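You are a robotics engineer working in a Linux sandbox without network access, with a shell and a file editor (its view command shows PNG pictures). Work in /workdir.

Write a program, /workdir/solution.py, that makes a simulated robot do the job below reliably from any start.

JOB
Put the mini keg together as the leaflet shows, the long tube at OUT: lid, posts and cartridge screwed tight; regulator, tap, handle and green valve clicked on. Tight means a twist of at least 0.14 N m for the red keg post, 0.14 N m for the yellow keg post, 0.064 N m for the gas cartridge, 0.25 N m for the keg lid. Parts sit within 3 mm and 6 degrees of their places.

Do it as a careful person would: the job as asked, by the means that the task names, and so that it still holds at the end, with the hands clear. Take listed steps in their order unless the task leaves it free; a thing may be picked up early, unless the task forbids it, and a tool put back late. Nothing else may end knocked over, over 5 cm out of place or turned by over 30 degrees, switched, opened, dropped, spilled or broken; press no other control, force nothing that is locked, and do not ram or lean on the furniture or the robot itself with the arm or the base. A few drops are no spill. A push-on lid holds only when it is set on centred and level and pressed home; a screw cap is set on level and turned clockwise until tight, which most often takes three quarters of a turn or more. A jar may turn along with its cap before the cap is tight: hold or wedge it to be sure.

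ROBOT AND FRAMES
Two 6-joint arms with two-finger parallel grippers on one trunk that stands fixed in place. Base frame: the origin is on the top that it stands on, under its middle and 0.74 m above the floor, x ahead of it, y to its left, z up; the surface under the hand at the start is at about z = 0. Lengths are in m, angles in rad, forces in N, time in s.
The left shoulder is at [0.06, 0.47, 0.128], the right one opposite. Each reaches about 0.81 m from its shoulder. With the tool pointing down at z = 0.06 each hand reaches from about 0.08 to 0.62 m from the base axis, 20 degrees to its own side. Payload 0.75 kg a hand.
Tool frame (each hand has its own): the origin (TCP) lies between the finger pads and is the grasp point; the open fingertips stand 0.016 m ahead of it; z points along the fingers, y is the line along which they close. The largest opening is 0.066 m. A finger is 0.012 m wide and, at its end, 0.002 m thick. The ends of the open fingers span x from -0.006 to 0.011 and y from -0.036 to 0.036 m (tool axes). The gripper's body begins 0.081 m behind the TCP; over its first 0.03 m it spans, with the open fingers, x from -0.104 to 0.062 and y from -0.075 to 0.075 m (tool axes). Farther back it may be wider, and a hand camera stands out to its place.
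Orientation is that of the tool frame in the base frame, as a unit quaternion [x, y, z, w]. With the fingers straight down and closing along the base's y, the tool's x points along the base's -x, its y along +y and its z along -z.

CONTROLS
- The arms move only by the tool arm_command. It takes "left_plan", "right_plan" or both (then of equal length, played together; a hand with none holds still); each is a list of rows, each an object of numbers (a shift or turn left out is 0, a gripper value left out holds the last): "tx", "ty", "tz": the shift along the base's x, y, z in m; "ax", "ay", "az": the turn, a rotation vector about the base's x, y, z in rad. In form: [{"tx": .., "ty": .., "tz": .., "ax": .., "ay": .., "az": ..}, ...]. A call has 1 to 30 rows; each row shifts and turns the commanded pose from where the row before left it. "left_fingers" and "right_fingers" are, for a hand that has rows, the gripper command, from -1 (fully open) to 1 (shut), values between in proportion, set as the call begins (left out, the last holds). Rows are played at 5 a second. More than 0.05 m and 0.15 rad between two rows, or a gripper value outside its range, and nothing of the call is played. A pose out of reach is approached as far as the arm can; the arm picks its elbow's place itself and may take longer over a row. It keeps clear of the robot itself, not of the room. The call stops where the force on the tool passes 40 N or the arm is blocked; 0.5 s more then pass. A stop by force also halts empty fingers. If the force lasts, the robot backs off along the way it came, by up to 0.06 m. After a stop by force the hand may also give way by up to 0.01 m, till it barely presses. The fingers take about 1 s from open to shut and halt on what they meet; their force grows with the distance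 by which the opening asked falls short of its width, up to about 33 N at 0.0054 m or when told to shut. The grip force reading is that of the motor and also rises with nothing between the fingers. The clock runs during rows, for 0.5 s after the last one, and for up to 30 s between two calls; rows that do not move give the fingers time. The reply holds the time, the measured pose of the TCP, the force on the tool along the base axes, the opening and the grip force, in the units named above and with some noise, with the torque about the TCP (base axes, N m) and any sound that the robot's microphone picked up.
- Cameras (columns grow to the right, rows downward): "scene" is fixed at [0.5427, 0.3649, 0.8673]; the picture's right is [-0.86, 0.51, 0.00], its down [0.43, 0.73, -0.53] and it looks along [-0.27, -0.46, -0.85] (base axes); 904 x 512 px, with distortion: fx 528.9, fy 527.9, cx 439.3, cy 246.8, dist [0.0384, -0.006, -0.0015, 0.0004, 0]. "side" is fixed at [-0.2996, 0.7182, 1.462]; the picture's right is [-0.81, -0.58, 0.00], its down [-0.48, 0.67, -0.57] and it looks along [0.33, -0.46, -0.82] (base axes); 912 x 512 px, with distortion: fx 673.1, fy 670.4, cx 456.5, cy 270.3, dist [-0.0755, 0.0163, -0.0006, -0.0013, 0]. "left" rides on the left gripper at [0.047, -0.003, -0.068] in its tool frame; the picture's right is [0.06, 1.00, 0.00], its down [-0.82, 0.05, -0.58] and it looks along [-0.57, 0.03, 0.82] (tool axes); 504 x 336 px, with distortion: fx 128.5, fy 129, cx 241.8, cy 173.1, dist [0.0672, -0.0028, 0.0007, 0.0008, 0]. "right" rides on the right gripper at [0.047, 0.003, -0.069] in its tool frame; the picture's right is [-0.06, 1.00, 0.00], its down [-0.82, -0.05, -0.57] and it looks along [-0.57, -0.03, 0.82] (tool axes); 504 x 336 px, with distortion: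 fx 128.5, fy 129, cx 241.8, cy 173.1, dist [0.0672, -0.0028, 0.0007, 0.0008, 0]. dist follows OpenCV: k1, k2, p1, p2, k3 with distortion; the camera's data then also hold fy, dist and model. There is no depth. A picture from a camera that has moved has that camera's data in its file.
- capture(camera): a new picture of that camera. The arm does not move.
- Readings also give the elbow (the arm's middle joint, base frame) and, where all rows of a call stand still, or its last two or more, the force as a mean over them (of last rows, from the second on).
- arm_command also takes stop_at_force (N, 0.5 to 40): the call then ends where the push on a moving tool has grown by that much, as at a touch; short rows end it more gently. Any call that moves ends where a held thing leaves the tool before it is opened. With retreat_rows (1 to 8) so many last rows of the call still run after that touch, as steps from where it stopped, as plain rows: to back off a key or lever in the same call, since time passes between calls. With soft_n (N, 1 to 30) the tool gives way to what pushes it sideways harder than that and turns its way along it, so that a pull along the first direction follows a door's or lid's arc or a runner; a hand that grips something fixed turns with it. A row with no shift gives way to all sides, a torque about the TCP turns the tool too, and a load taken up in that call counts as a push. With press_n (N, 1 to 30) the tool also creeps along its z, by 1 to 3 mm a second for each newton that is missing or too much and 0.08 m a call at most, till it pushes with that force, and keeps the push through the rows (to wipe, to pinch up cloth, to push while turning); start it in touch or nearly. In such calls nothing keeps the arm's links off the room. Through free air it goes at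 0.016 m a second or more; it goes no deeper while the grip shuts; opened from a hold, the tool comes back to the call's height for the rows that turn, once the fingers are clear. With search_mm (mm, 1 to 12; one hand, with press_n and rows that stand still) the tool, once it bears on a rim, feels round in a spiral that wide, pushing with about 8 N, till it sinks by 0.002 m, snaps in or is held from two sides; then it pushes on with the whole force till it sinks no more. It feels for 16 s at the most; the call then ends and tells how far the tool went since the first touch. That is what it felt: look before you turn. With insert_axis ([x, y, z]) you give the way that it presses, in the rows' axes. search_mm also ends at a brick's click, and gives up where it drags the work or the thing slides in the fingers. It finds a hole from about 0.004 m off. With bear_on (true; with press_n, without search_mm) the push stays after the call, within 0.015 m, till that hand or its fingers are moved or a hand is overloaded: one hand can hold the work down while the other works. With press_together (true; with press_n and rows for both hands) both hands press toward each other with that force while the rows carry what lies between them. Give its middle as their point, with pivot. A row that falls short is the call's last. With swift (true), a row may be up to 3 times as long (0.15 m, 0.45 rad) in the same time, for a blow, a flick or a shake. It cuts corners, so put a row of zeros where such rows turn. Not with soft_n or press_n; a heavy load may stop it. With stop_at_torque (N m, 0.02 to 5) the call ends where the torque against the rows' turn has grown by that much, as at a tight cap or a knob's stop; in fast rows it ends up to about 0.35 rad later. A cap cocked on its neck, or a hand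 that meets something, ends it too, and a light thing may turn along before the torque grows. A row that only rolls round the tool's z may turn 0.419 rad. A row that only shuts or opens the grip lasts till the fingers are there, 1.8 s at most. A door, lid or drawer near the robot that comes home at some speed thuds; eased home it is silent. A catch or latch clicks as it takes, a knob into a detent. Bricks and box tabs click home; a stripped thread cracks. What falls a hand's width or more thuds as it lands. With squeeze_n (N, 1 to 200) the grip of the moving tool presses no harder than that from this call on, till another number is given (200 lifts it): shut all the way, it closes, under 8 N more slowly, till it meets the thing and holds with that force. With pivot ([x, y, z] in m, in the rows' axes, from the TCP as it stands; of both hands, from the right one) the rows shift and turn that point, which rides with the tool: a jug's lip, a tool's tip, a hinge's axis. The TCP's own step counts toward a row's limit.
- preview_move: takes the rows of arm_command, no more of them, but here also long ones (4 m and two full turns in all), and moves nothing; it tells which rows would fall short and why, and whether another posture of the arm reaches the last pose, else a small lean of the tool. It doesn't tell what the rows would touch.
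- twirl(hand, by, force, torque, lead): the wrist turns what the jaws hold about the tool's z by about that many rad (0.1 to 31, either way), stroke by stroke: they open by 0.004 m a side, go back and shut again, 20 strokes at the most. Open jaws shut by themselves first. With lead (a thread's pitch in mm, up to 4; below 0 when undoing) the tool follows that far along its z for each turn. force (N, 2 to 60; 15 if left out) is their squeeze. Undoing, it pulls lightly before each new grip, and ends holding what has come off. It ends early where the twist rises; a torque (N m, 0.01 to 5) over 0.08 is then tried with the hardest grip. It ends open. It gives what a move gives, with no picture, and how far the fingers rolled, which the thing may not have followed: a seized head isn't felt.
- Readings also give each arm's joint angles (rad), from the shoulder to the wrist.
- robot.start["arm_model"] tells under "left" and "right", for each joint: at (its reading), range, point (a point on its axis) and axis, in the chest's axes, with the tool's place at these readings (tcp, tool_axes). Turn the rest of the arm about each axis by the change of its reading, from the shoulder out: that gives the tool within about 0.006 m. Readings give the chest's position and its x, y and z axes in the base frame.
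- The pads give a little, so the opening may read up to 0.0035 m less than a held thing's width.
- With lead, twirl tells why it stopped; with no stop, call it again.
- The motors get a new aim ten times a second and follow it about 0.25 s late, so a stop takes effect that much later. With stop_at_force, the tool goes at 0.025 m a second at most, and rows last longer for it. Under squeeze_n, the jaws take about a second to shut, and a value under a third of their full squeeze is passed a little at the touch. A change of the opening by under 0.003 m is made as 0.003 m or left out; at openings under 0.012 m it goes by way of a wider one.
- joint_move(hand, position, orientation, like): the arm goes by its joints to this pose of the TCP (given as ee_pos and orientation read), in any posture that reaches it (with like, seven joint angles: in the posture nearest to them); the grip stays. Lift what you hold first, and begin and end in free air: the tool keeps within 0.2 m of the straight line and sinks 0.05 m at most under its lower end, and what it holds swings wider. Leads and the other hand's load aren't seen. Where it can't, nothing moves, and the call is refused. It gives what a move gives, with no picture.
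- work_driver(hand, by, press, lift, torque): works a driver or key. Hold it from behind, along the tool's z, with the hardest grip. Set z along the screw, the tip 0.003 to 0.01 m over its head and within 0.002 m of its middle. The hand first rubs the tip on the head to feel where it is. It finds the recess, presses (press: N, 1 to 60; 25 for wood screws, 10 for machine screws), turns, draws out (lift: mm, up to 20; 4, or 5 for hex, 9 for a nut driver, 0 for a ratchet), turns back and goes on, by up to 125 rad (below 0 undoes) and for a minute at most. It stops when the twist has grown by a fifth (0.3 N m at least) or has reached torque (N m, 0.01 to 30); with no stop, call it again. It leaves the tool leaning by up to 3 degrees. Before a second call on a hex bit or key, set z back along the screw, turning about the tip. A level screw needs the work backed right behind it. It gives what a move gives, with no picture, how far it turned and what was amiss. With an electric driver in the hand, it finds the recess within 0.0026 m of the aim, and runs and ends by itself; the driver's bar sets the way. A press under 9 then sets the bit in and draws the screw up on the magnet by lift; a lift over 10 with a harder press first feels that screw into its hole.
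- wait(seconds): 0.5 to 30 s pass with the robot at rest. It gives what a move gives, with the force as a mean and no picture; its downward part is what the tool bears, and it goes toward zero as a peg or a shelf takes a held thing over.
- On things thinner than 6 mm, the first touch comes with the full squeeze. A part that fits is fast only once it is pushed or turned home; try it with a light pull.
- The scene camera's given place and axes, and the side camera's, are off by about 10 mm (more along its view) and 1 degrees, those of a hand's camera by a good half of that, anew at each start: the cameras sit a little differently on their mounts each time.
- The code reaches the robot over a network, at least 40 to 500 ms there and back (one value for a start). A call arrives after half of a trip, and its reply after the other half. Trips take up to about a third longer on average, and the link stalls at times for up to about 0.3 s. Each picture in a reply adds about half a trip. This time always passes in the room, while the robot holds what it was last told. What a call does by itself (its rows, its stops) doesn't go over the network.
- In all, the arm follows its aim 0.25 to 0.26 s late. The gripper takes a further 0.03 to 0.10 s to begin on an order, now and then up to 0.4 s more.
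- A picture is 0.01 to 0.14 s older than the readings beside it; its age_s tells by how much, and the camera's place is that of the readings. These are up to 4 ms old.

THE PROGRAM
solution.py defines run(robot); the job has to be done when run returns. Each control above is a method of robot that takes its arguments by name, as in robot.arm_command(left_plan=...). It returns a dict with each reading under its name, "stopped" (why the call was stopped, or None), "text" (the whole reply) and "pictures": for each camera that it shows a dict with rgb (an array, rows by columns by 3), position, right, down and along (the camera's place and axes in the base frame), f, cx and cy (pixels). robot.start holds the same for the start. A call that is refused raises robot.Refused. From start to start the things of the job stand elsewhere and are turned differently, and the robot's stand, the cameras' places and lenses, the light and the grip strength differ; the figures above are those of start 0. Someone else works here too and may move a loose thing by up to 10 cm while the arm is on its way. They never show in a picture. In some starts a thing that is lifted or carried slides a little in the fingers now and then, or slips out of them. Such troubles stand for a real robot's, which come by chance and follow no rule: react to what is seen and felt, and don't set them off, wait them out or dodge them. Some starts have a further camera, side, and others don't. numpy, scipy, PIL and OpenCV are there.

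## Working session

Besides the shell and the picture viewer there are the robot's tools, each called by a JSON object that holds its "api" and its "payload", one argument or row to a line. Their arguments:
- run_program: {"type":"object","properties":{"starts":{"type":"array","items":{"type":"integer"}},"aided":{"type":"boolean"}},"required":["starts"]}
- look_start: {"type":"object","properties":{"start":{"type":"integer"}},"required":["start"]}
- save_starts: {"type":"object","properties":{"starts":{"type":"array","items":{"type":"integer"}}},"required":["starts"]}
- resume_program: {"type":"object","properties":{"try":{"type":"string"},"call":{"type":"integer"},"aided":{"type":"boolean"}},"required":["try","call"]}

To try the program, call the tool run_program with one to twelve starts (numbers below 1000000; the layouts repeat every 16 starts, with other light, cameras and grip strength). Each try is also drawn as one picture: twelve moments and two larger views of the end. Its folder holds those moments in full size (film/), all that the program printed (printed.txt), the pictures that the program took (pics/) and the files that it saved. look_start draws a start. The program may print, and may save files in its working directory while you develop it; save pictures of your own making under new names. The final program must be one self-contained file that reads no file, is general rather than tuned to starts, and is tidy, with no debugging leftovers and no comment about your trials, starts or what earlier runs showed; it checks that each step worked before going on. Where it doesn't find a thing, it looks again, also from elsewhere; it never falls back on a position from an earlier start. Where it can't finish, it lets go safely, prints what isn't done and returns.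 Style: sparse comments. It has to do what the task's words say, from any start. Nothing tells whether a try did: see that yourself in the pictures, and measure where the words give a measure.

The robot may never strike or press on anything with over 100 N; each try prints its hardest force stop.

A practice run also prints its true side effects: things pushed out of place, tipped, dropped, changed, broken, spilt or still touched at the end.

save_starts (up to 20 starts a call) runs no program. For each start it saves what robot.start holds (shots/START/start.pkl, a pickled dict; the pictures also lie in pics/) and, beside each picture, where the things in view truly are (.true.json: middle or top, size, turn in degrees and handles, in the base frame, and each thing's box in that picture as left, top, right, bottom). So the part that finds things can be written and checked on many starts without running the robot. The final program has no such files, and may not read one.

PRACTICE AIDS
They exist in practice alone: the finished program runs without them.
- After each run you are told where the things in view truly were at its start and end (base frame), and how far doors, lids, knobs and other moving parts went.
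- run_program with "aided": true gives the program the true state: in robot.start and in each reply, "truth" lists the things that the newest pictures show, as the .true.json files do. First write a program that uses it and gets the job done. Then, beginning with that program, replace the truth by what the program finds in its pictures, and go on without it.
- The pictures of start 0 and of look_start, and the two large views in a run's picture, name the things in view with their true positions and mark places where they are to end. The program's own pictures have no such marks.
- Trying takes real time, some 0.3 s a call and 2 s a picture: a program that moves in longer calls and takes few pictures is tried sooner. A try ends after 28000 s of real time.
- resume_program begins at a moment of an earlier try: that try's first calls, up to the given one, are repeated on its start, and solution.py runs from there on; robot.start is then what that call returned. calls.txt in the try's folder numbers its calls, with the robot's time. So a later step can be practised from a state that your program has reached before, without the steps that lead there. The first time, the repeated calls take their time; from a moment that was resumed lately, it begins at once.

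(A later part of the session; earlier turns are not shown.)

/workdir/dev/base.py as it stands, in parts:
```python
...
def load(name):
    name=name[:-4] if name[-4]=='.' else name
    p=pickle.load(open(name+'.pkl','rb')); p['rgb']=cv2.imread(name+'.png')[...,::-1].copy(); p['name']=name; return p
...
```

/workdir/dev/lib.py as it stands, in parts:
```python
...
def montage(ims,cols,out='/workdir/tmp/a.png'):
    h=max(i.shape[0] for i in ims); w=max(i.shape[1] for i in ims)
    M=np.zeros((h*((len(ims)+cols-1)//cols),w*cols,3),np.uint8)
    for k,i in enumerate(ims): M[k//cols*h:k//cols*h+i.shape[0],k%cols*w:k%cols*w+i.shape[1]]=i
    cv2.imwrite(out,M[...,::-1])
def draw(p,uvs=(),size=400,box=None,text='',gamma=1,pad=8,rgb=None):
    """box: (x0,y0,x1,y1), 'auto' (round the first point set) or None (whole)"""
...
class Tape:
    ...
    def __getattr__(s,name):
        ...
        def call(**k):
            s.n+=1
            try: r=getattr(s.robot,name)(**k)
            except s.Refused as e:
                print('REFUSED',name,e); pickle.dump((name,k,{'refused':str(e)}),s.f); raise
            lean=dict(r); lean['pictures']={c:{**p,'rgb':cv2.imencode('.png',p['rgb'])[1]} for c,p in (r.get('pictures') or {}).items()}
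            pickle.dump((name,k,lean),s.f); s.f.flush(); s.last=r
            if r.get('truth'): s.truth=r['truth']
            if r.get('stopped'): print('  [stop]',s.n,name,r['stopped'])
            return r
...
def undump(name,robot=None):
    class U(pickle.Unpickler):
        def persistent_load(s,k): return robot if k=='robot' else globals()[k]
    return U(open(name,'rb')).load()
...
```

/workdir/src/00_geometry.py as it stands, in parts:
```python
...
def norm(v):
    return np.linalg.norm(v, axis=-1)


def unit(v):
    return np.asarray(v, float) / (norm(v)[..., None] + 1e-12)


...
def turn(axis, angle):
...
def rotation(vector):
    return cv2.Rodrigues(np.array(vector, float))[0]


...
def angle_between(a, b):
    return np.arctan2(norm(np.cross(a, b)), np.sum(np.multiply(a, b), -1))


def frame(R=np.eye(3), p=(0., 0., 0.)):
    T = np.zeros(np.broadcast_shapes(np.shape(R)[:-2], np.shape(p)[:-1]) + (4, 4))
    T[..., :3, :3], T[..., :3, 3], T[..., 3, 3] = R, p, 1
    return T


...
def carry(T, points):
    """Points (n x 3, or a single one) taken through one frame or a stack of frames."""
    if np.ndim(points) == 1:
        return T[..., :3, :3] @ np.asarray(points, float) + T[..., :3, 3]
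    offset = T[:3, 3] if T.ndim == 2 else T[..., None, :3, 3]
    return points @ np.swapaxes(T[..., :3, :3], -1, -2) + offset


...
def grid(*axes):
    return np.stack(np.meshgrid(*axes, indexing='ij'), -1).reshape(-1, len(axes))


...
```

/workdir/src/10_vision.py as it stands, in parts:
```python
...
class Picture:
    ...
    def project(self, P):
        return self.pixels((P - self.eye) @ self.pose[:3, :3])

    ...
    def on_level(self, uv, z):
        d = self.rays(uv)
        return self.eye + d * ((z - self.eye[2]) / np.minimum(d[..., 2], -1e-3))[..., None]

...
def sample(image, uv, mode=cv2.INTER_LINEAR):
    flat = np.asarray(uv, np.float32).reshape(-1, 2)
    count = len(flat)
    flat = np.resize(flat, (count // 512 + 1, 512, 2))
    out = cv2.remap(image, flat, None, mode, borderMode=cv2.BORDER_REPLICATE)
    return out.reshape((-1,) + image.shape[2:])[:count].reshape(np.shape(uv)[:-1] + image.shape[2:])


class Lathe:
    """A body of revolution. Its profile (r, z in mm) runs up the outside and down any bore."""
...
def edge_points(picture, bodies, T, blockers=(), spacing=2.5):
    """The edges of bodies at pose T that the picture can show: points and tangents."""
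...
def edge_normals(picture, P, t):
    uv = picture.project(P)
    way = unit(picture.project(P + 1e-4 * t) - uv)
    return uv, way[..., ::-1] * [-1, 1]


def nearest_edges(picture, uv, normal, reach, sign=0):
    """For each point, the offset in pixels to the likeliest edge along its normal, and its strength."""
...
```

View /workdir/tmp/a.png

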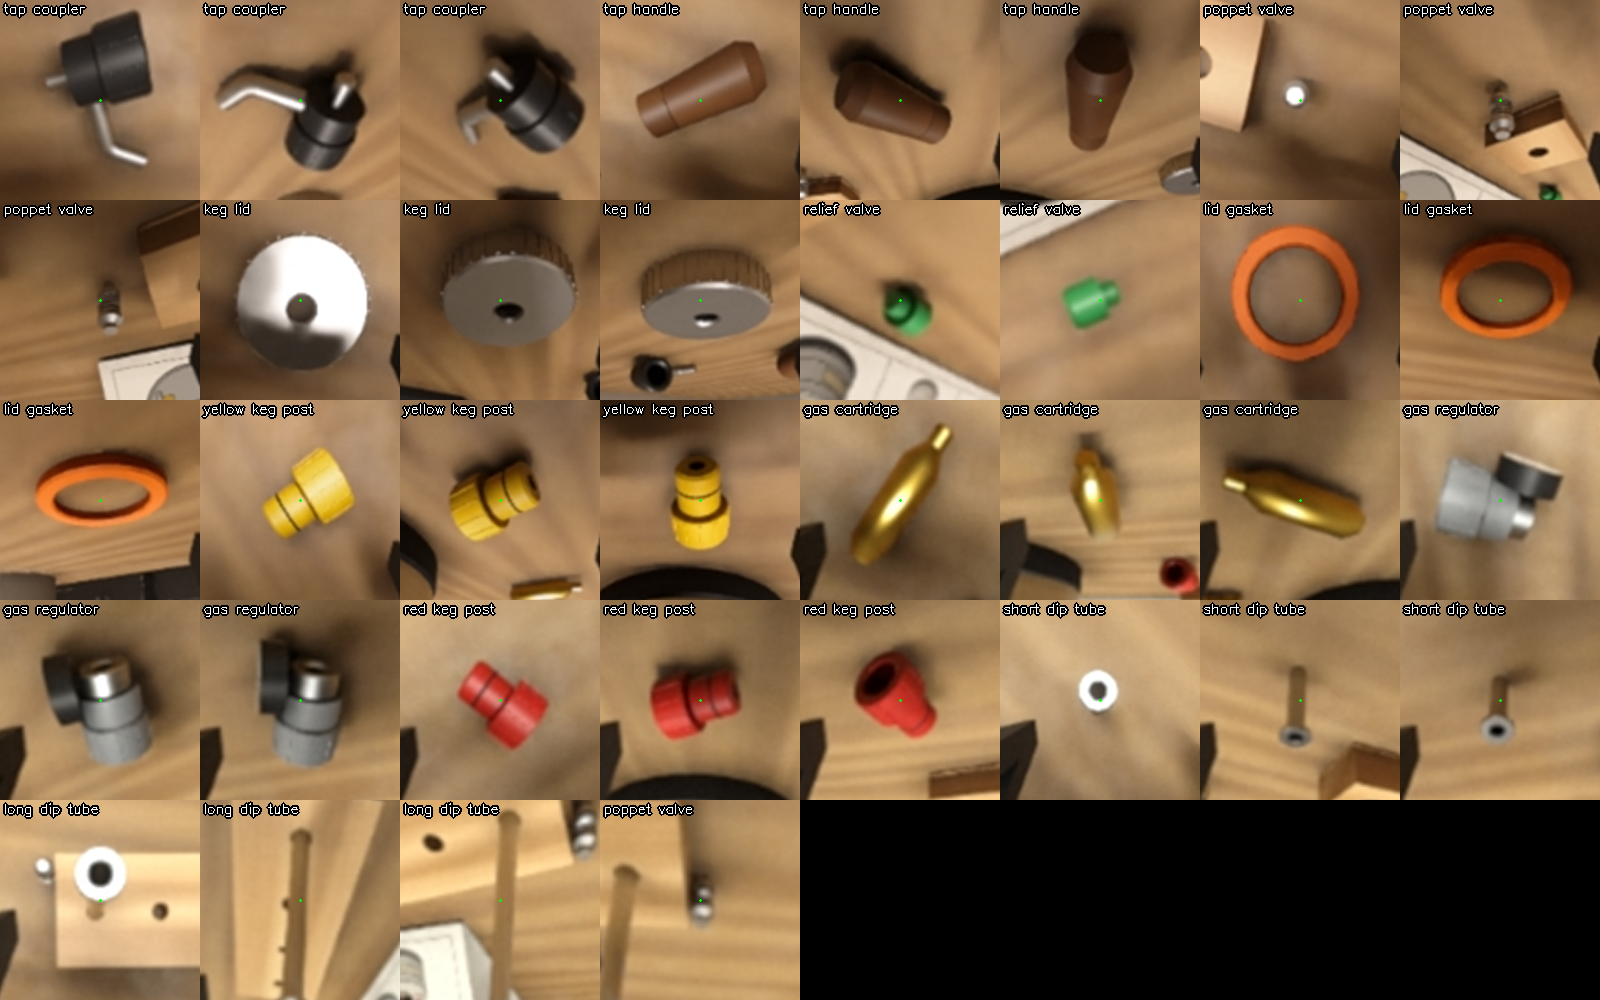

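View /workdir/tmp/b.png

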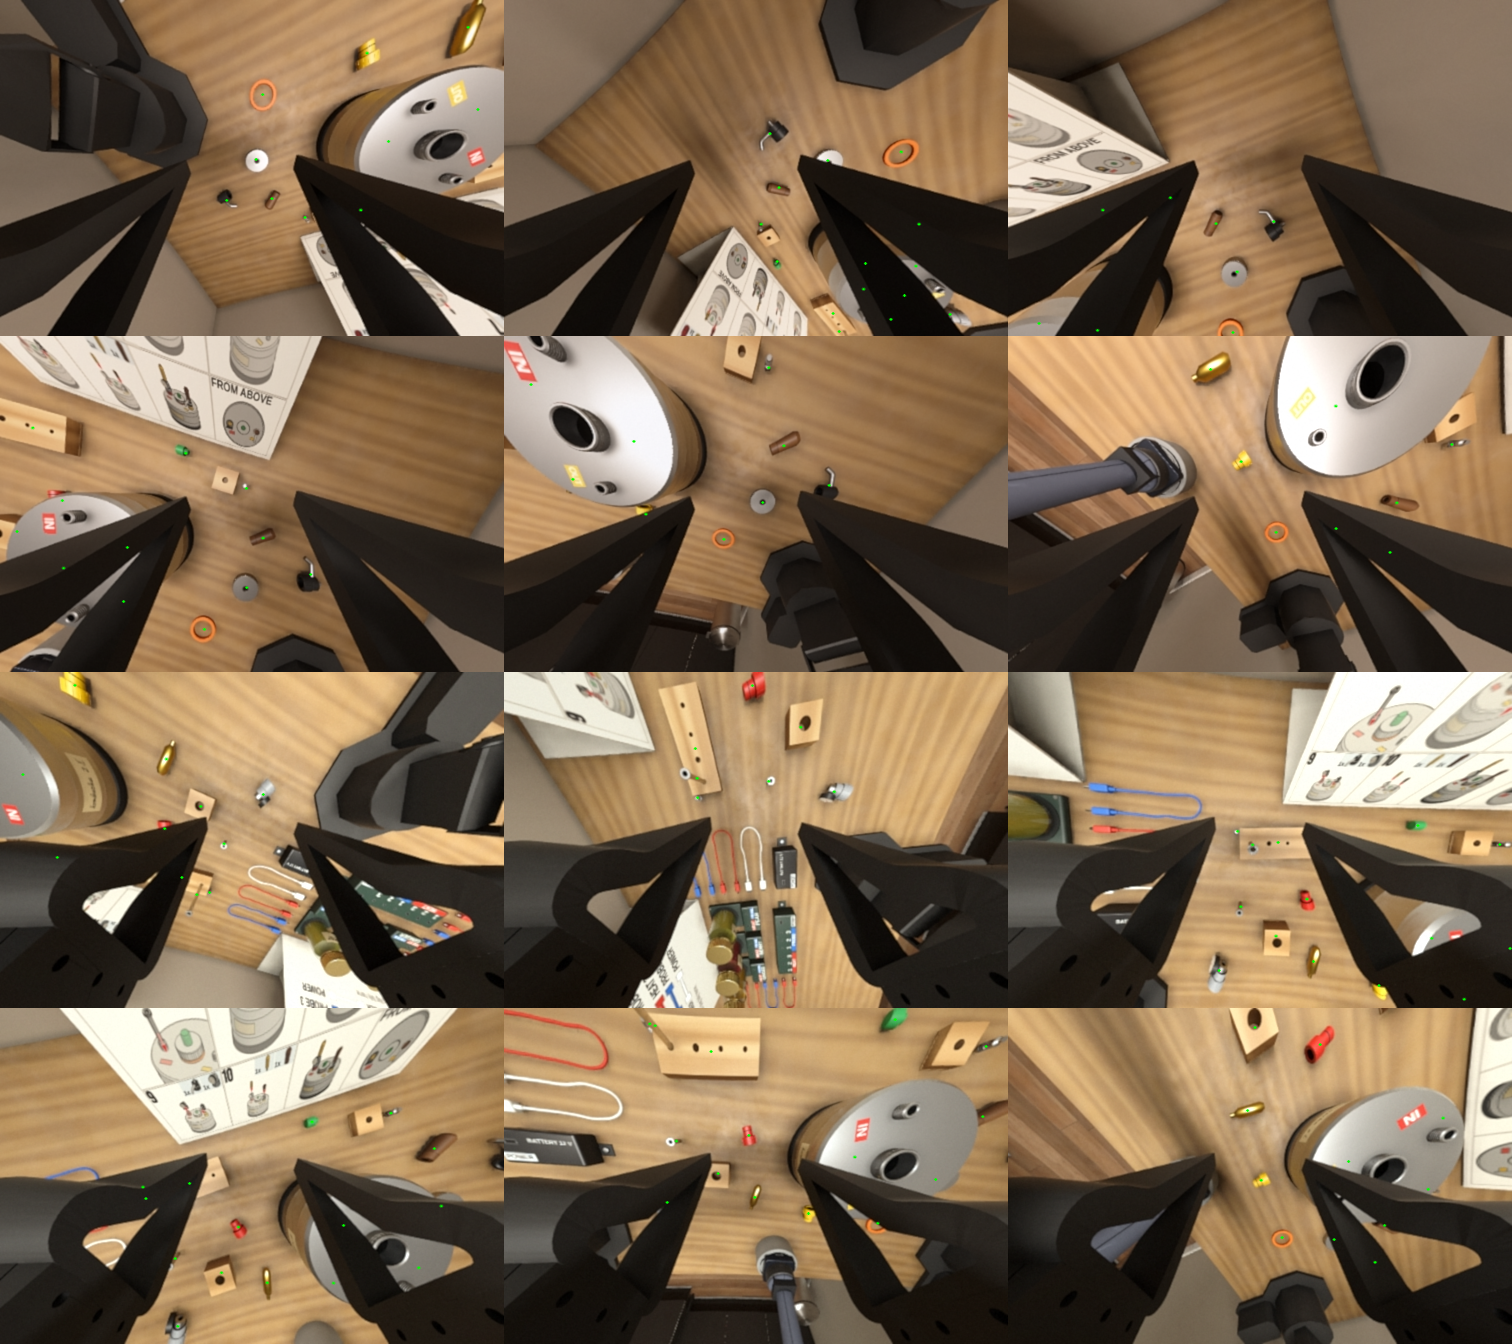

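```bash
cd /workdir; cat > tmp/v2.py <<'E'
import sys; sys.path.insert(0,'/workdir/dev')
from lib import *
names=sys.argv[1].split(','); ims=[]
C=[]
for s in (1,4,7,11):
    S=undump(f'runs/009_start{s}/state.pkl')
    for p in S['close']: p.start=s; C.append(p)
for n in names:
    for p in C:
        if n in p.subject['name']:
            c=np.array(p.subject['centre']); uv=p.project(c); r=128.5*max(p.subject['size'])*.75/norm(p.eye-c)
            ims.append(draw(p,[],260,np.r_[uv-r,uv+r],f"{p.start} d{norm(p.eye-c)*1e3:.0f}",gamma=float(sys.argv[2])))
montage(ims,6)
E
python3 tmp/v2.py regul,coupl 0.65
```

```text
(no output)
```

View /workdir/tmp/a.png

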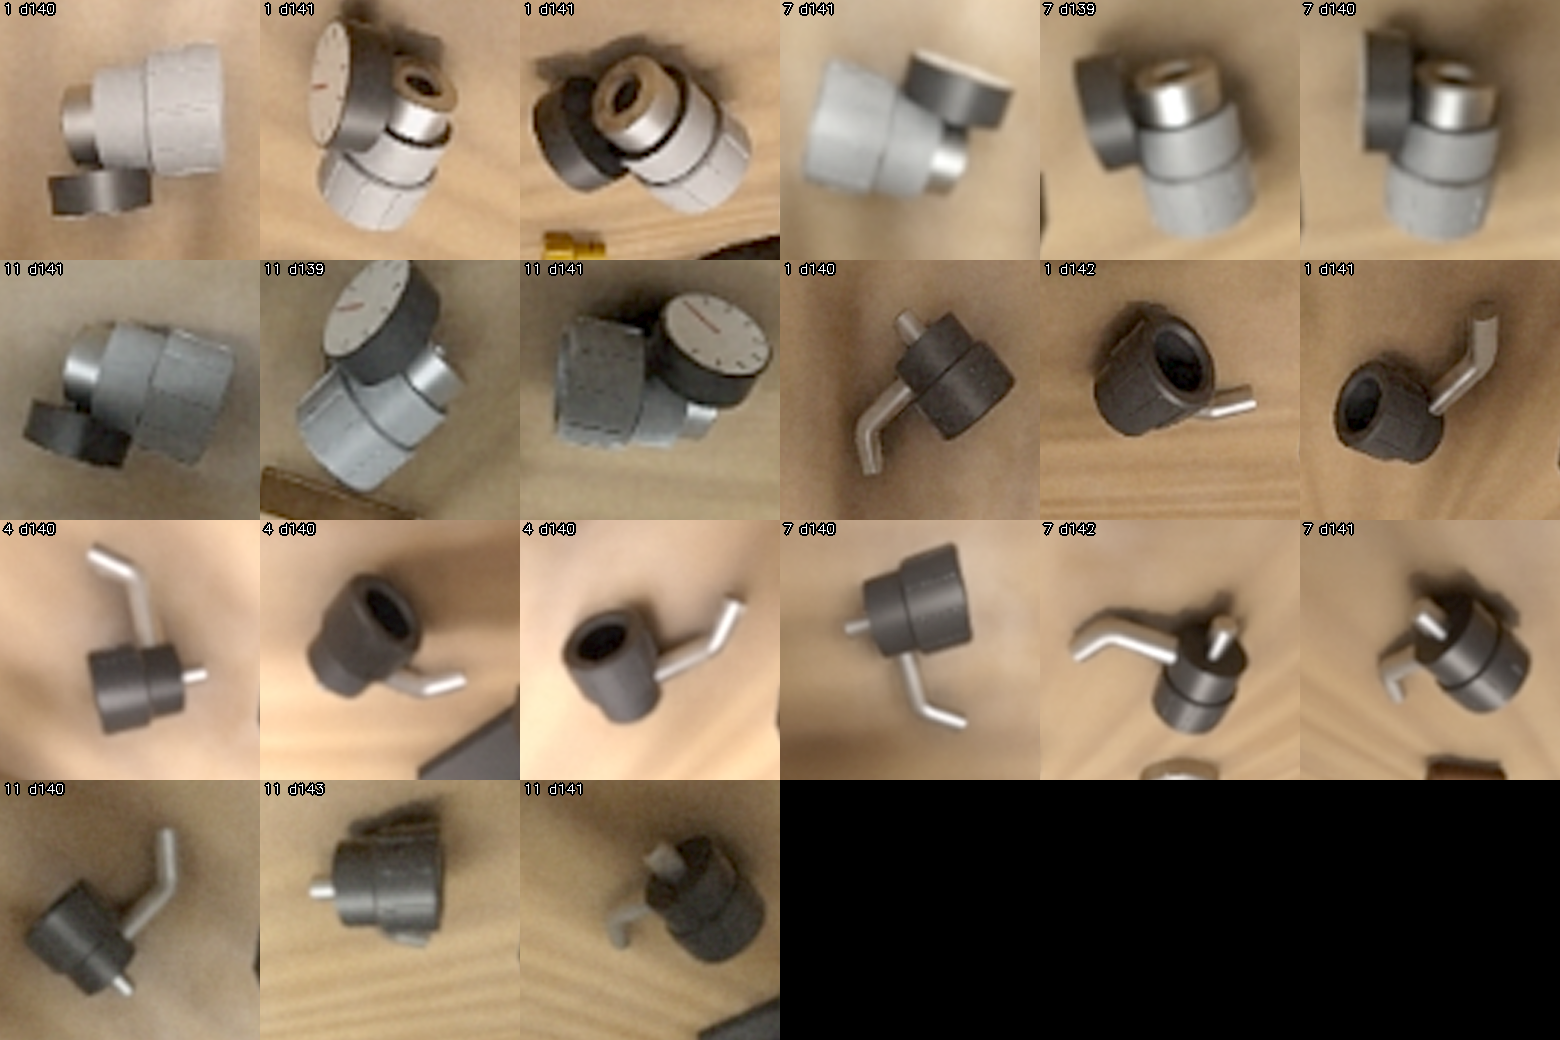

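```bash
cd /workdir; python3 tmp/v2.py "poppet" 0.8; cp tmp/a.png tmp/b.png; python3 tmp/v2.py "post,relief" 0.7; python3 -c "
import cv2
for f in 'ab':
    i=cv2.imread(f'tmp/{f}.png'); cv2.imwrite(f'tmp/{f}.png',cv2.resize(i,None,fx=.8,fy=.8,interpolation=cv2.INTER_AREA))"
```

```text
(no output)
```

View /workdir/tmp/a.png

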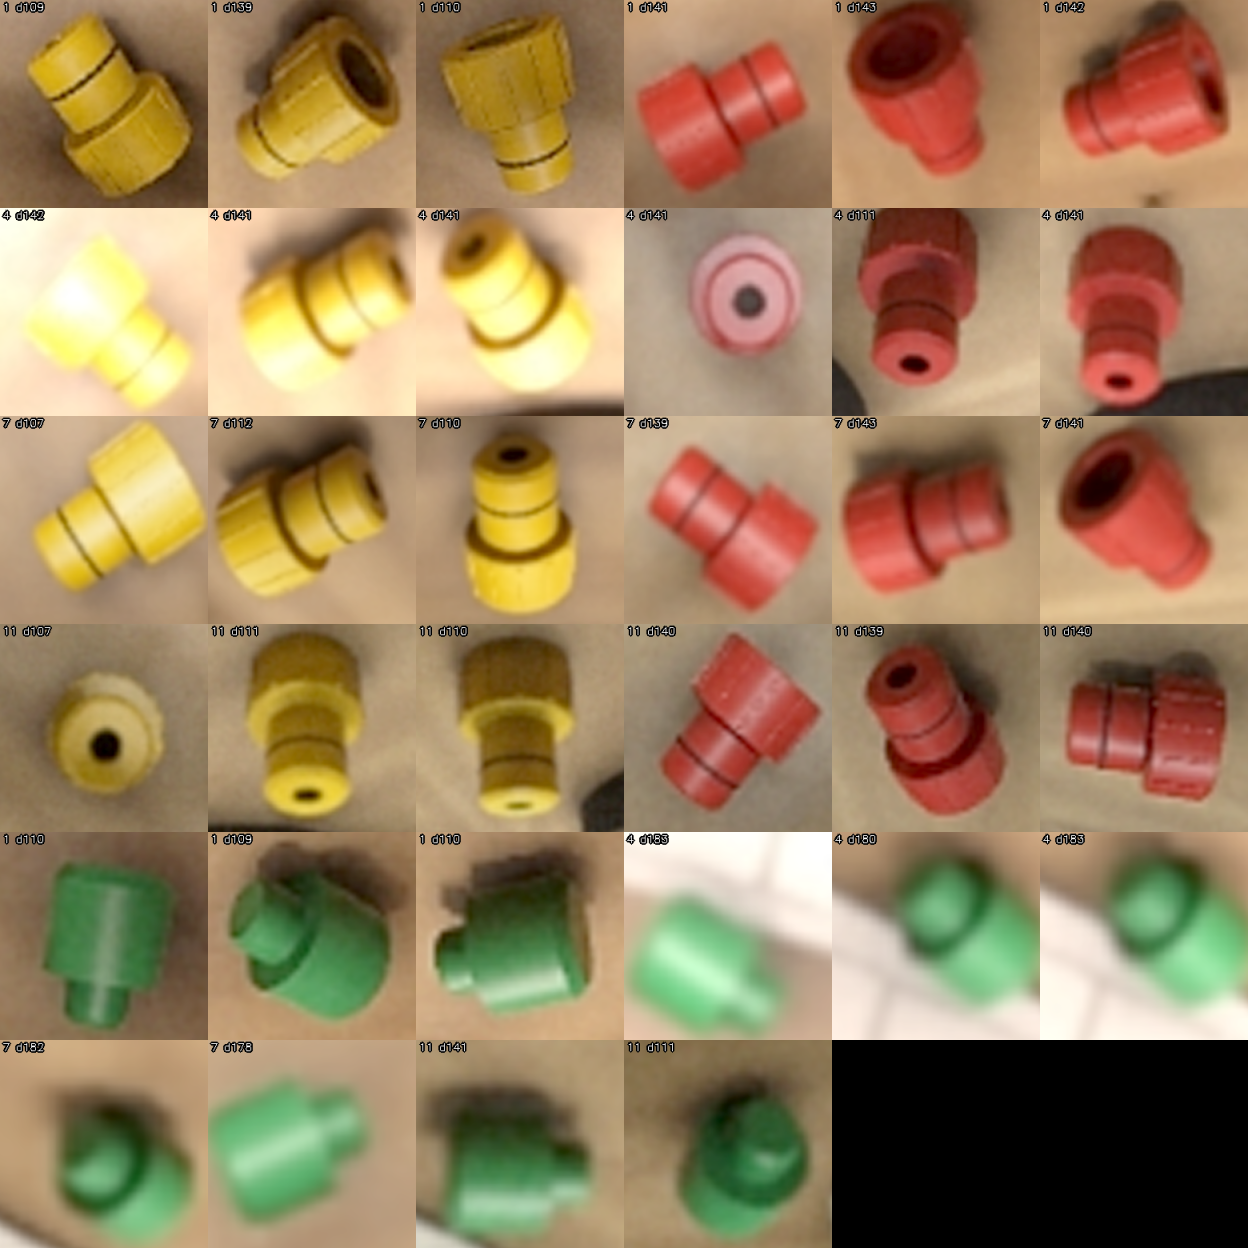

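View /workdir/tmp/b.png

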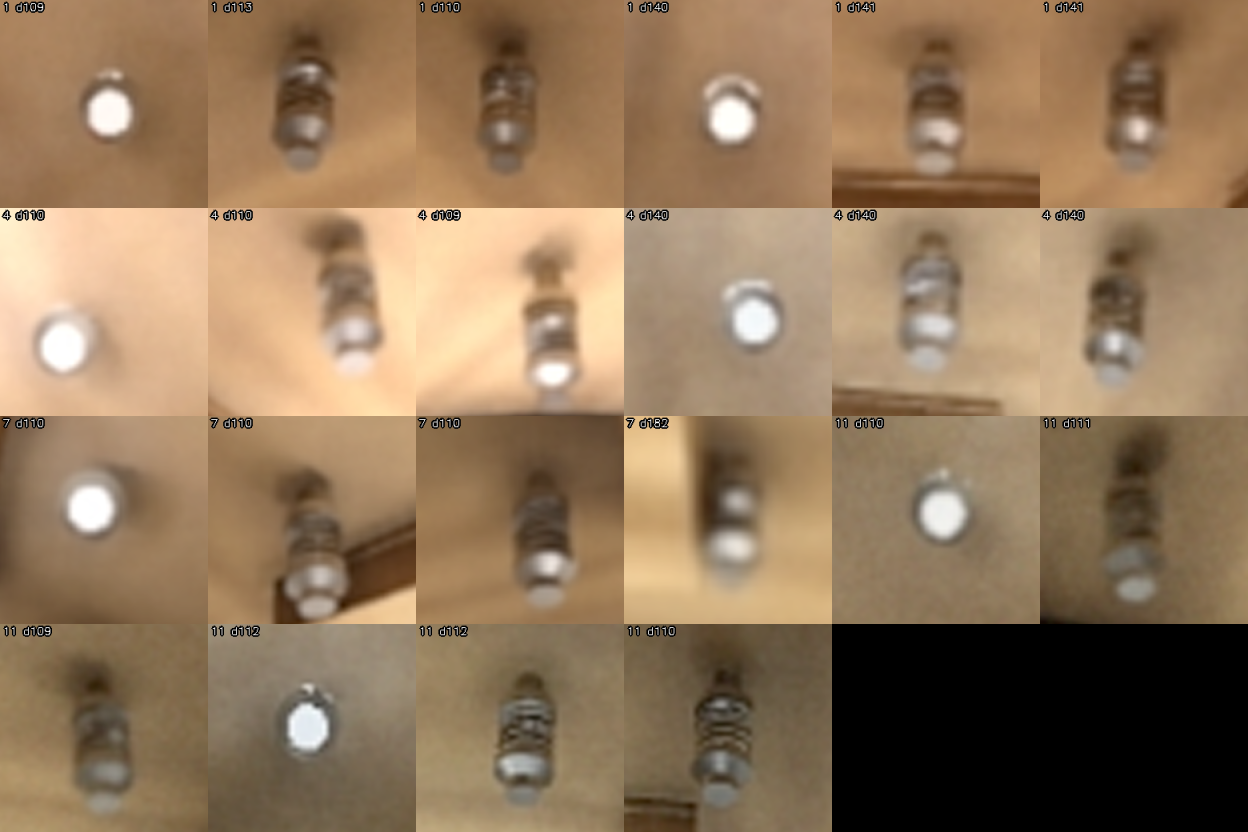

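```bash
cd /workdir; python3 tmp/v2.py "handle,cartr,short" 0.7; python3 -c "
import cv2
for f in 'a':
    i=cv2.imread(f'tmp/{f}.png'); cv2.imwrite(f'tmp/{f}.png',cv2.resize(i,None,fx=.7,fy=.7,interpolation=cv2.INTER_AREA))"; ls runs/005_start1/my | head -50
```

```text
0006_right_tap.pkl
0006_right_tap.png
0012_right_tap.pkl
0012_right_tap.png
0018_right_tap.pkl
0018_right_tap.png
0024_right_lid.pkl
0024_right_lid.png
0030_right_gasket.pkl
0030_right_gasket.png
0036_right_valve.pkl
0036_right_valve.png
0042_right_yellow.pkl
0042_right_yellow.png
0048_right_yellow.pkl
0048_right_yellow.png
0054_right_handle.pkl
0054_right_handle.png
0060_right_reg.pkl
0060_right_reg.png
0066_right_reg.pkl
0066_right_reg.png
0069_right_leaf.pkl
0069_right_leaf.png
0071_right_leaf.pkl
0071_right_leaf.png
0073_right_leaf.pkl
0073_right_leaf.png
0081_left_short.pkl
0081_left_short.png
0087_left_poppet.pkl
0087_left_poppet.png
0093_left_cart.pkl
0093_left_cart.png
0099_left_long.pkl
0099_left_long.png
0103_left_hand.pkl
0103_left_hand.png
0105_left_hand.pkl
0105_left_hand.png
0107_left_hand.pkl
0107_left_hand.png
```

View /workdir/tmp/a.png

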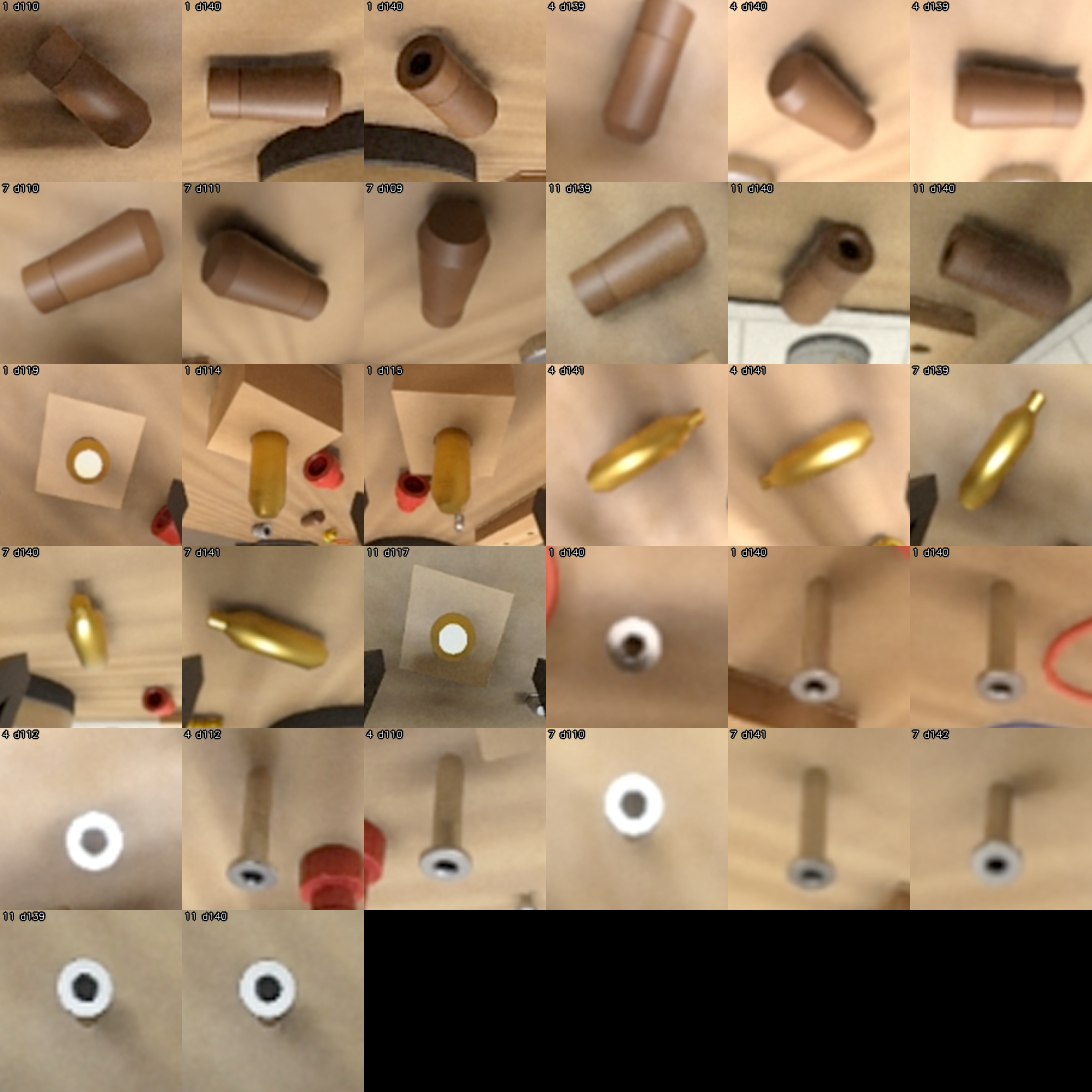

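```bash
cd /workdir; cat > dev/shape.py <<'E'
import sys; sys.path.insert(0,'/workdir/dev')
from lib import *
def rod(a,b,r,**k):
    a,b=np.array(a,float),np.array(b,float); z=unit(b-a); R=rotation(unit(np.cross(UP,z))*angle_between(UP,z))
    return Lathe([(0,0),(r,0),(r,norm(b-a)),(0,norm(b-a))],frame(R,a*MM),**k)
def coupler(p): return [(0,14),(p['br'],14),(p['br'],1),(p['br2'],0),(15,0),(15,p['h1']),(p['r2'],p['h1']),(p['r2'],p['h2'])]
M={
 'regul':(dict(br=9.4,br2=10.5,h1=18,r2=12,h2=32,r3=9.5,h3=40,b3=4,gy0=12,gy1=22,gz=35,gr=12),
   lambda p:[Lathe(coupler(p)+[(p['r3'],p['h2']),(p['r3'],p['h3']),(p['b3'],p['h3']),(p['b3'],32),(0,32)],soft=(1,2,11,12)),rod((0,-p['gy0'],p['gz']),(0,-p['gy1'],p['gz']),p['gr'])],(0,-3.5,23.5)),
 'coupl':(dict(br=9.4,br2=10.5,h1=18,r2=12,h2=32,r3=2.8,h3=41,z0=24,y1=35,z1=24,y2=47,z2=12,sr=3),
   lambda p:[Lathe(coupler(p)+[(p['r3'],p['h2']),(p['r3'],p['h3']),(0,p['h3'])],soft=(1,2)),rod((0,-11,p['z0']),(0,-p['y1'],p['z1']),p['sr'],soft=(1,2)),rod((0,-p['y1'],p['z1']),(0,-p['y2'],p['z2']),p['sr'],soft=(1,))],(0,-17.5,20.5)),
 'post':(dict(br=8,r1=13,h1=16,r2=9,hr=26,c=1,h=33,b=3),
   lambda p:[Lathe([(0,14),(p['br'],14),(p['br'],0),(p['r1'],0),(p['r1'],p['h1']),(p['r2'],p['h1']),(p['r2'],p['h']-p['c']),(p['r2']-p['c'],p['h']),(p['b'],p['h']),(p['b'],20),(0,20)],soft=(1,7,9))],(0,0,16.5)),
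 'relief':(dict(r0=4.5,h0=6,r=9,c=1,h=22),
   lambda p:[Lathe([(0,0),(p['r0'],0),(p['r0'],p['h0']),(p['r'],p['h0']),(p['r'],p['h']-p['c']),(p['r']-p['c'],p['h']),(0,p['h'])],soft=(5,))],(0,0,11)),
 'handle':(dict(b=3.5,r0=9,h0=11,r1=12,h1=43,r2=9,h=50),
   lambda p:[Lathe([(0,9),(p['b'],9),(p['b'],0),(p['r0'],0),(p['r0'],p['h0']),(p['r1'],p['h1']),(p['r2'],p['h']),(0,p['h'])],soft=(1,))],(0,0,25)),
 'cartr':(dict(r0=3.5,h0=9,r=9,h1=20,h2=58,r2=5,h=64),
   lambda p:[Lathe([(0,0),(p['r0'],0),(p['r0'],p['h0']),(p['r'],p['h1']),(p['r'],p['h2']),(p['r2'],p['h']),(0,p['h'])],soft=(2,3,4))],(0,0,32)),
 'poppet':(dict(r0=2.5,h0=6,r=5,h1=19,r2=3,h2=22,h=25),
   lambda p:[Lathe([(0,0),(p['r0'],0),(p['r0'],p['h0']),(p['r'],p['h0']),(p['r'],p['h1']),(p['r2'],p['h2']),(p['r2'],p['h']),(0,p['h'])],soft=(2,5))],(0,0,12.5)),
 'short':(dict(r=4,t=2,R=7,b=3,h=36),
   lambda p:[Lathe([(0,0),(p['r'],0),(p['r'],p['h']-p['t']),(p['R'],p['h']-p['t']),(p['R'],p['h']),(p['b'],p['h']),(p['b'],10),(0,10)],soft=(2,6))],(0,0,18)),
 'keg lid':(dict(R=27,h=14,b=5),
   lambda p:[Lathe([(p['b'],0),(p['R'],0),(p['R'],p['h']),(p['b'],p['h']),(p['b'],0)],soft=(0,4))],(0,0,7)),
 'gasket':(dict(R=27,h=6,b=20),
   lambda p:[Lathe([(p['b'],0),(p['R'],0),(p['R'],p['h']),(p['b'],p['h']),(p['b'],0)],soft=(4,))],(0,0,3)),
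}
C=[]
for s in (1,4,7,11):
    S=undump(f'runs/009_start{s}/state.pkl')
    for p in S['close']: p.start=s; C.append(p)
def cost(bodies,inst):
    tot=0;n=0
    for pics,T,_ in inst:
        for p in pics:
            P,t=edge_points(p,bodies,T,spacing=1.2)
            uv,nr=edge_normals(p,P,t); o,g=nearest_edges(p,uv,nr,1.5)
            w=np.clip(g/.2,0,1)**2; tot+=(w*np.exp(-(o/.6)**2)).sum(); n+=len(o)
    return tot/n
for name in sys.argv[1].split(','):
    par,make,mid=M[name]; mid=np.array(mid)*MM; groups={}
    for p in C:
        if name in p.subject['name']: groups.setdefault((p.start,tuple(p.subject['centre'])),[]).append(p)
    inst=[]; B=make(par); ed=lambda p,T:edge_points(p,B,T,spacing=1.5)
    for (s,c),pics in groups.items():
        t=pics[0].subject
        if len(pics)<2: continue
        best=None
        for yaw in np.arange(0,360,20)*DEG if t['tilt']>30 else [0]:
            for roll in (0,np.pi) if name in('regul','coupl') else (0,):
                R=turn(Z,yaw)@turn(Y,t['tilt']*DEG)@turn(Z,roll)
                f=Fit(pics,ed,frame(R,c-R@mid),mid,np.repeat([.003,.1 if t['tilt']>30 else .002],3),(5,4,3,2),slack=(.3*MM,.002))
                if best is None or f.score>best.score: best=f
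        inst.append([pics,best.pose,t])
    for it in range(4):
        for k in par:
            for d in (.5,.2) if it<2 else (.2,.1):
                for _ in range(6):
                    cs=[cost(make({**par,k:par[k]+e}),inst) for e in (0,-d,d)]; j=np.argmax(cs)
                    par[k]+=(0,-d,d)[j]
                    if j==0: break
        B=make(par); out=[]
        for i in inst:
            f=Fit(i[0],ed,i[1],mid,np.repeat([.003,.1 if i[2]['tilt']>30 else .002],3),(2,1.5),slack=(.3*MM,.002)); i[1]=f.pose; out.append(f)
    print(name,{k:round(v,1) for k,v in par.items()})
    ims=[]
    for (pics,T,t),f in zip(inst,out):
        print('  ',pics[0].start,pics[0].arm.side[0],f'score {f.score:.2f}',((carry(T,mid)-t['centre'])*1e3).round(1),'tilt',round(angle_between(T[:3,2],UP)/DEG),t['tilt'],'hd',round(np.arctan2(T[1,2],T[0,2])/DEG),'xyaw',round(np.arctan2(T[1,0],T[0,0])/DEG),'y',T[2,1].round(2),t['yaw'])
        ims+=[draw(p,[p.project(edge_points(p,B,T)[0])],240,'auto',gamma=.7) for p in pics]
    montage(ims,6,f'tmp/shape_{name[:4]}.png')
E
(python3 dev/shape.py "regul,post,relief,handle" > tmp/s1.txt &  python3 dev/shape.py "coupl,cartr,poppet,short,keg lid,gasket" > tmp/s2.txt; wait); cat tmp/s1.txt tmp/s2.txt
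```

```text
regul {'br': 9.4, 'br2': 9.3, 'h1': 18.2, 'r2': 12.6, 'h2': 31.1, 'r3': 9.6, 'h3': 39.8, 'b3': 4.8, 'gy0': 11.7, 'gy1': 22.1, 'gz': 34.0, 'gr': 13.6}
   1 r score 0.65 [ 1.5 -0.8 -0.3] tilt 97 99 hd -167 xyaw 149 y -0.12 154.0
   7 l score 0.45 [-2.3  0.  -1.4] tilt 98 99 hd -24 xyaw -61 y -0.1 -63.0
   11 l score 0.48 [-1.3  0.1 -1. ] tilt 96 99 hd 76 xyaw 32 y -0.1 36.0
post {'br': 8.2, 'r1': 12.8, 'h1': 14.2, 'r2': 8.6, 'hr': 26, 'c': 0.5, 'h': 32.7, 'b': 3}
   1 r score 0.57 [1.  1.1 1.9] tilt 91 90 hd 52 xyaw -121 y -0.0 52.0
   1 l score 0.65 [-1.3  0.1  0.4] tilt 89 90 hd -80 xyaw -80 y -0.0 -79.0
   4 r score 0.44 [-4.9 -1.4  0.8] tilt 94 90 hd -153 xyaw 26 y 0.0 -153.0
   4 l score 0.67 [-5.6 -0.4  0.6] tilt 0 0 hd 146 xyaw 0 y -0.0 -78.0
   7 r score 0.56 [ 0.9 -0.9 -0.7] tilt 93 90 hd -179 xyaw 0 y 0.0 -179.0
   7 l score 0.60 [0.2 0.8 1.2] tilt 89 90 hd 16 xyaw 6 y -0.0 16.0
   11 r score 0.59 [1.3 0.9 1.7] tilt 0 0 hd -49 xyaw 0 y 0.0 -104.0
   11 l score 0.70 [-1.3  0.3  0.4] tilt 90 90 hd 103 xyaw 84 y -0.0 104.0
relief {'r0': 4.6, 'h0': 6.1, 'r': 8.5, 'c': 1.2, 'h': 22}
   1 r score 0.59 [0.9 0.8 2.1] tilt 94 90 hd -155 xyaw 34 y -0.01 27.0
   4 r score 0.65 [-5.   4.6  1.2] tilt 83 90 hd -108 xyaw -114 y -0.01 -13.0
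   7 r score 0.59 [0.4 3.8 3. ] tilt 94 90 hd 89 xyaw -95 y 0.0 -90.0
   11 r score 0.54 [2.4 1.9 3. ] tilt 93 90 hd -38 xyaw 121 y 0.02 141.0
handle {'b': 4.5, 'r0': 9.7, 'h0': 10.2, 'r1': 12.1, 'h1': 43.9, 'r2': 9, 'h': 49.9}
   1 r score 0.46 [ 0.6 -0.3  1.1] tilt 88 87 hd 44 xyaw 58 y 0.01 -136.0
   4 r score 0.23 [3.3 0.5 3.2] tilt 89 87 hd -179 xyaw 179 y -0.0 177.0
   7 r score 0.54 [2.6 1.4 2.1] tilt 88 87 hd -50 xyaw -41 y 0.01 130.0
   11 r score 0.44 [2.  1.8 2.1] tilt 87 87 hd -4 xyaw -27 y -0.02 176.0
coupl {'br': 9.4, 'br2': 8.1, 'h1': 16.6, 'r2': 12.2, 'h2': 30.2, 'r3': 1.3, 'h3': 39.7, 'z0': 23.9, 'y1': 35.5, 'z1': 23.9, 'y2': 45.6, 'z2': 11.4, 'sr': 2.4}
   1 r score 0.47 [2.1 3.  4.2] tilt 94 98 hd -42 xyaw 26 y 0.18 20.0
   4 r score 0.19 [-5.5 -0.5 -3.6] tilt 78 98 hd 148 xyaw -86 y 0.27 -161.0
   7 r score 0.52 [3.9 1.6 0.5] tilt 95 98 hd -79 xyaw -6 y 0.29 -17.0
   11 r score 0.42 [2.4 0.6 2.4] tilt 95 98 hd 79 xyaw 144 y 0.19 141.0
cartr {'r0': 4.1, 'h0': 7.9, 'r': 8.7, 'h1': 18.2, 'h2': 55.4, 'r2': 4.6, 'h': 64.1}
   1 l score 0.45 [-1.7  1.4  0.7] tilt 0 0 hd -148 xyaw 0 y 0.0 -60.0
   4 r score 0.74 [-4.6 -0.2  0.3] tilt 88 90 hd -1 xyaw -1 y -0.0 179.0
   7 l score 0.79 [-0.8 -0.9  1.3] tilt 91 90 hd -13 xyaw 167 y 0.0 168.0
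poppet {'r0': 2.8, 'h0': 5.8, 'r': 5, 'h1': 19.8, 'r2': 3.0, 'h2': 24.7, 'h': 24.7}
   1 l score 0.52 [-1.9  0.   0.1] tilt 0 0 hd 106 xyaw 0 y -0.0 -91.0
   1 l score 0.60 [-1.  -0.3  0.7] tilt 0 0 hd 35 xyaw 0 y -0.0 36.0
   4 r score 0.11 [2.4 0.4 2.7] tilt 0 0 hd -105 xyaw 0 y 0.0 34.0
   4 l score 0.65 [-4.6 -1.1  1.4] tilt 0 0 hd 102 xyaw 0 y -0.0 28.0
   7 r score 0.39 [ 1.8  3.2 -3.3] tilt 0 0 hd 173 xyaw 0 y -0.0 77.0
   11 r score 0.53 [2.1 0.4 1.7] tilt 0 0 hd -46 xyaw 0 y 0.0 -30.0
   11 l score 0.60 [-1.2 -0.8  1.1] tilt 0 0 hd 78 xyaw 0 y -0.0 -86.0
short {'r': 3.8, 't': 0.1, 'R': 6.8, 'b': 2.9, 'h': 36.1}
   1 l score 0.66 [-0.8  0.2 -0.6] tilt 0 0 hd 134 xyaw 0 y -0.0 60.0
   4 l score 0.42 [-2.  -1.4 -1.3] tilt 0 0 hd 54 xyaw 0 y -0.0 92.0
   7 l score 0.74 [-1.2  1.   0.2] tilt 0 0 hd -42 xyaw 0 y 0.0 -1.0
   11 l score 0.75 [-0.6  1.4 -5. ] tilt 0 0 hd 20 xyaw 0 y -0.0 -116.0
keg lid {'R': 26.6, 'h': 15.3, 'b': 5.1}
   1 r score 0.45 [1.2 1.  1.6] tilt 0 0 hd -111 xyaw 0 y 0.01 -68.0
   4 r score 0.65 [-6.4  0.8 -0.5] tilt 0 0 hd 27 xyaw 0 y -0.0 94.0
   7 r score 0.43 [ 3.   1.2 -1.4] tilt 0 0 hd 125 xyaw 0 y -0.01 -94.0
   11 r score 0.49 [ 2.7  1.7 -0.3] tilt 0 0 hd 39 xyaw 0 y -0.0 72.0
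gasket {'R': 27, 'h': 6.6, 'b': 20.2}
   1 r score 0.66 [ 1.8  1.5 -0.4] tilt 0 0 hd -92 xyaw 0 y 0.0 2.0
   7 r score 0.60 [ 1.6 -1.2 -2. ] tilt 0 0 hd 93 xyaw 0 y -0.0 162.0
   11 r score 0.72 [2.7 2.9 1.1] tilt 0 0 hd -94 xyaw 0 y 0.01 156.0
```

```bash
cd /workdir; cat > tmp/v3.py <<'E'
import sys; sys.path.insert(0,'/workdir/dev')
from lib import *
ims=[]
for s in range(16):
    st=pickle.load(open(f'shots/{s}/start.pkl','rb')); p=Picture(st['pictures']['scene'])
    xs,ys=np.arange(0.0,.8,.0025),np.arange(-.65,.55,.0025)
    cells=np.c_[grid(xs,ys),np.zeros(len(xs)*len(ys))].reshape(len(xs),-1,3)[::-1,::-1]
    im=sample(p.rgb,p.project(cells)).copy()
    for x in (.4,.5,.6): im[int((.8-x)/.0025),::4]=(0,0,255)
    for y in (-.4,-.2,0,.2,.4): im[::4,int((.55-y)/.0025)]=(0,0,255)
    im=im[20:240,40:440].copy(); cv2.putText(im,str(s),(3,16),0,.6,(255,0,0),2); ims.append(im)
montage(ims,4)
E
python3 tmp/v3.py
```

```text
(no output)
```

View /workdir/tmp/a.png

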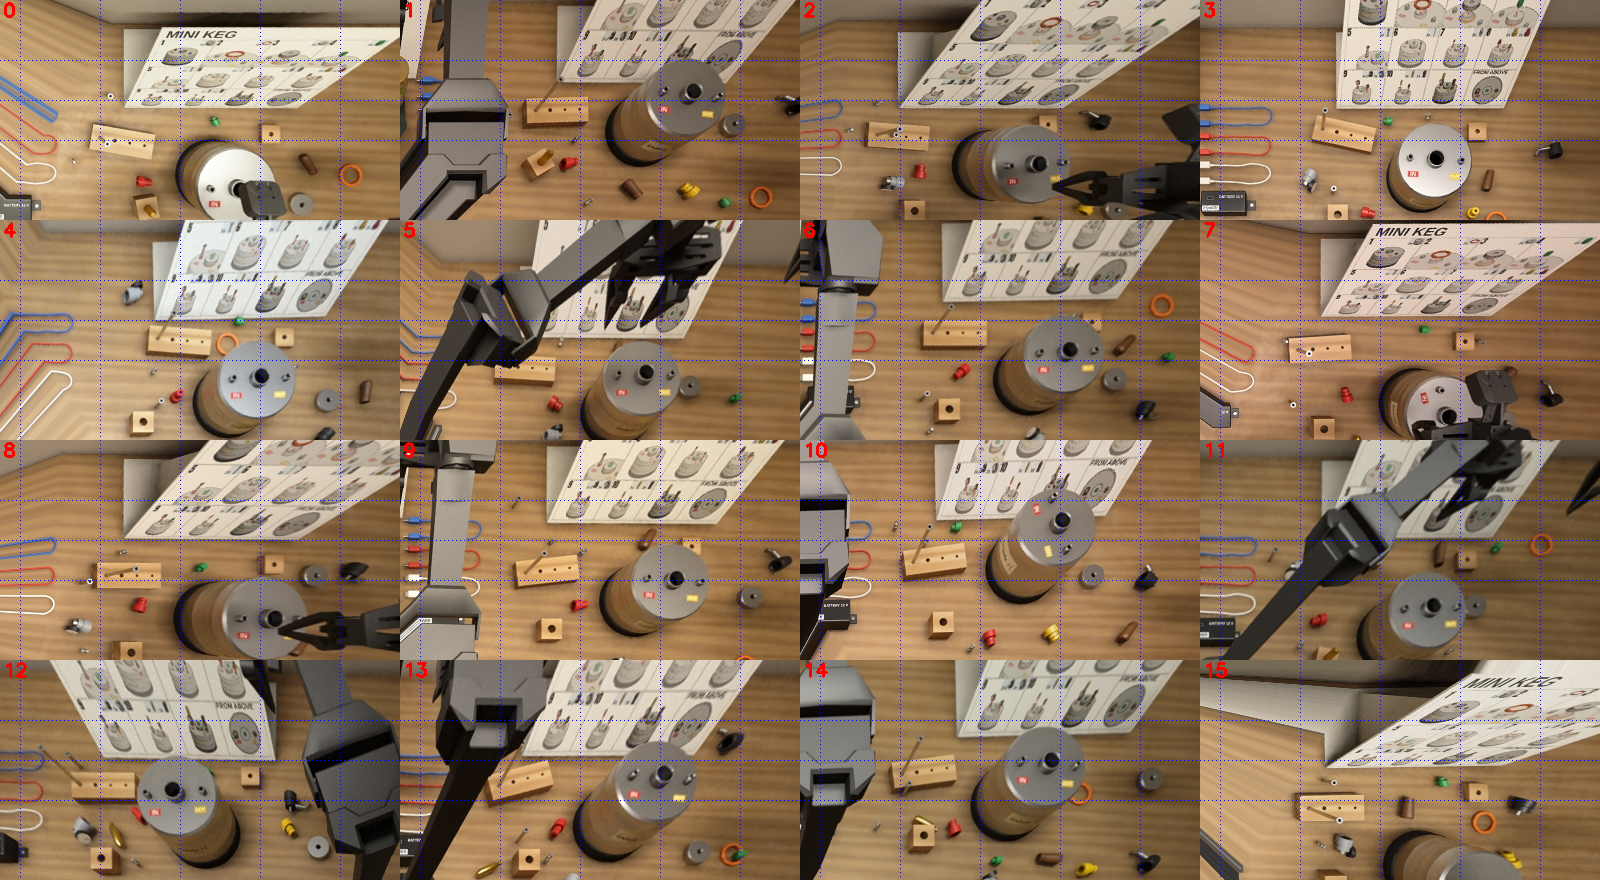

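```bash
cd /workdir; cat > tmp/v4.py <<'E'
import sys; sys.path.insert(0,'/workdir/dev')
from lib import *
st=pickle.load(open(f'shots/0/start.pkl','rb')); p=Picture(st['pictures']['scene'])
b=p.on_level(np.array([402.,415]),0); print(b)
for uv in ([290,484.],[157,170.]):
    for z in (.26,.28,.3,.32): print(uv,p.on_level(np.array(uv),z))
S=undump('runs/009_start7/state.pkl'); P=S['pics']
montage([draw(P[i],[],900,gamma=1.3) for i in (3,8)]+[draw(P[2],[],900,box=(0,30,200,163)),draw(P[10],[],900,box=(80,0,290,140))],2)
E
python3 tmp/v4.py
```

```text
[0.4787 0.1403 0.    ]
[290, 484.0] [0.6327 0.2095 0.26  ]
[290, 484.0] [0.6297 0.2146 0.28  ]
[290, 484.0] [0.6268 0.2197 0.3   ]
[290, 484.0] [0.6238 0.2248 0.32  ]
[157, 170.0] [ 0.636  -0.2922  0.26  ]
[157, 170.0] [ 0.633  -0.2706  0.28  ]
[157, 170.0] [ 0.6299 -0.2489  0.3   ]
[157, 170.0] [ 0.6268 -0.2273  0.32  ]
```

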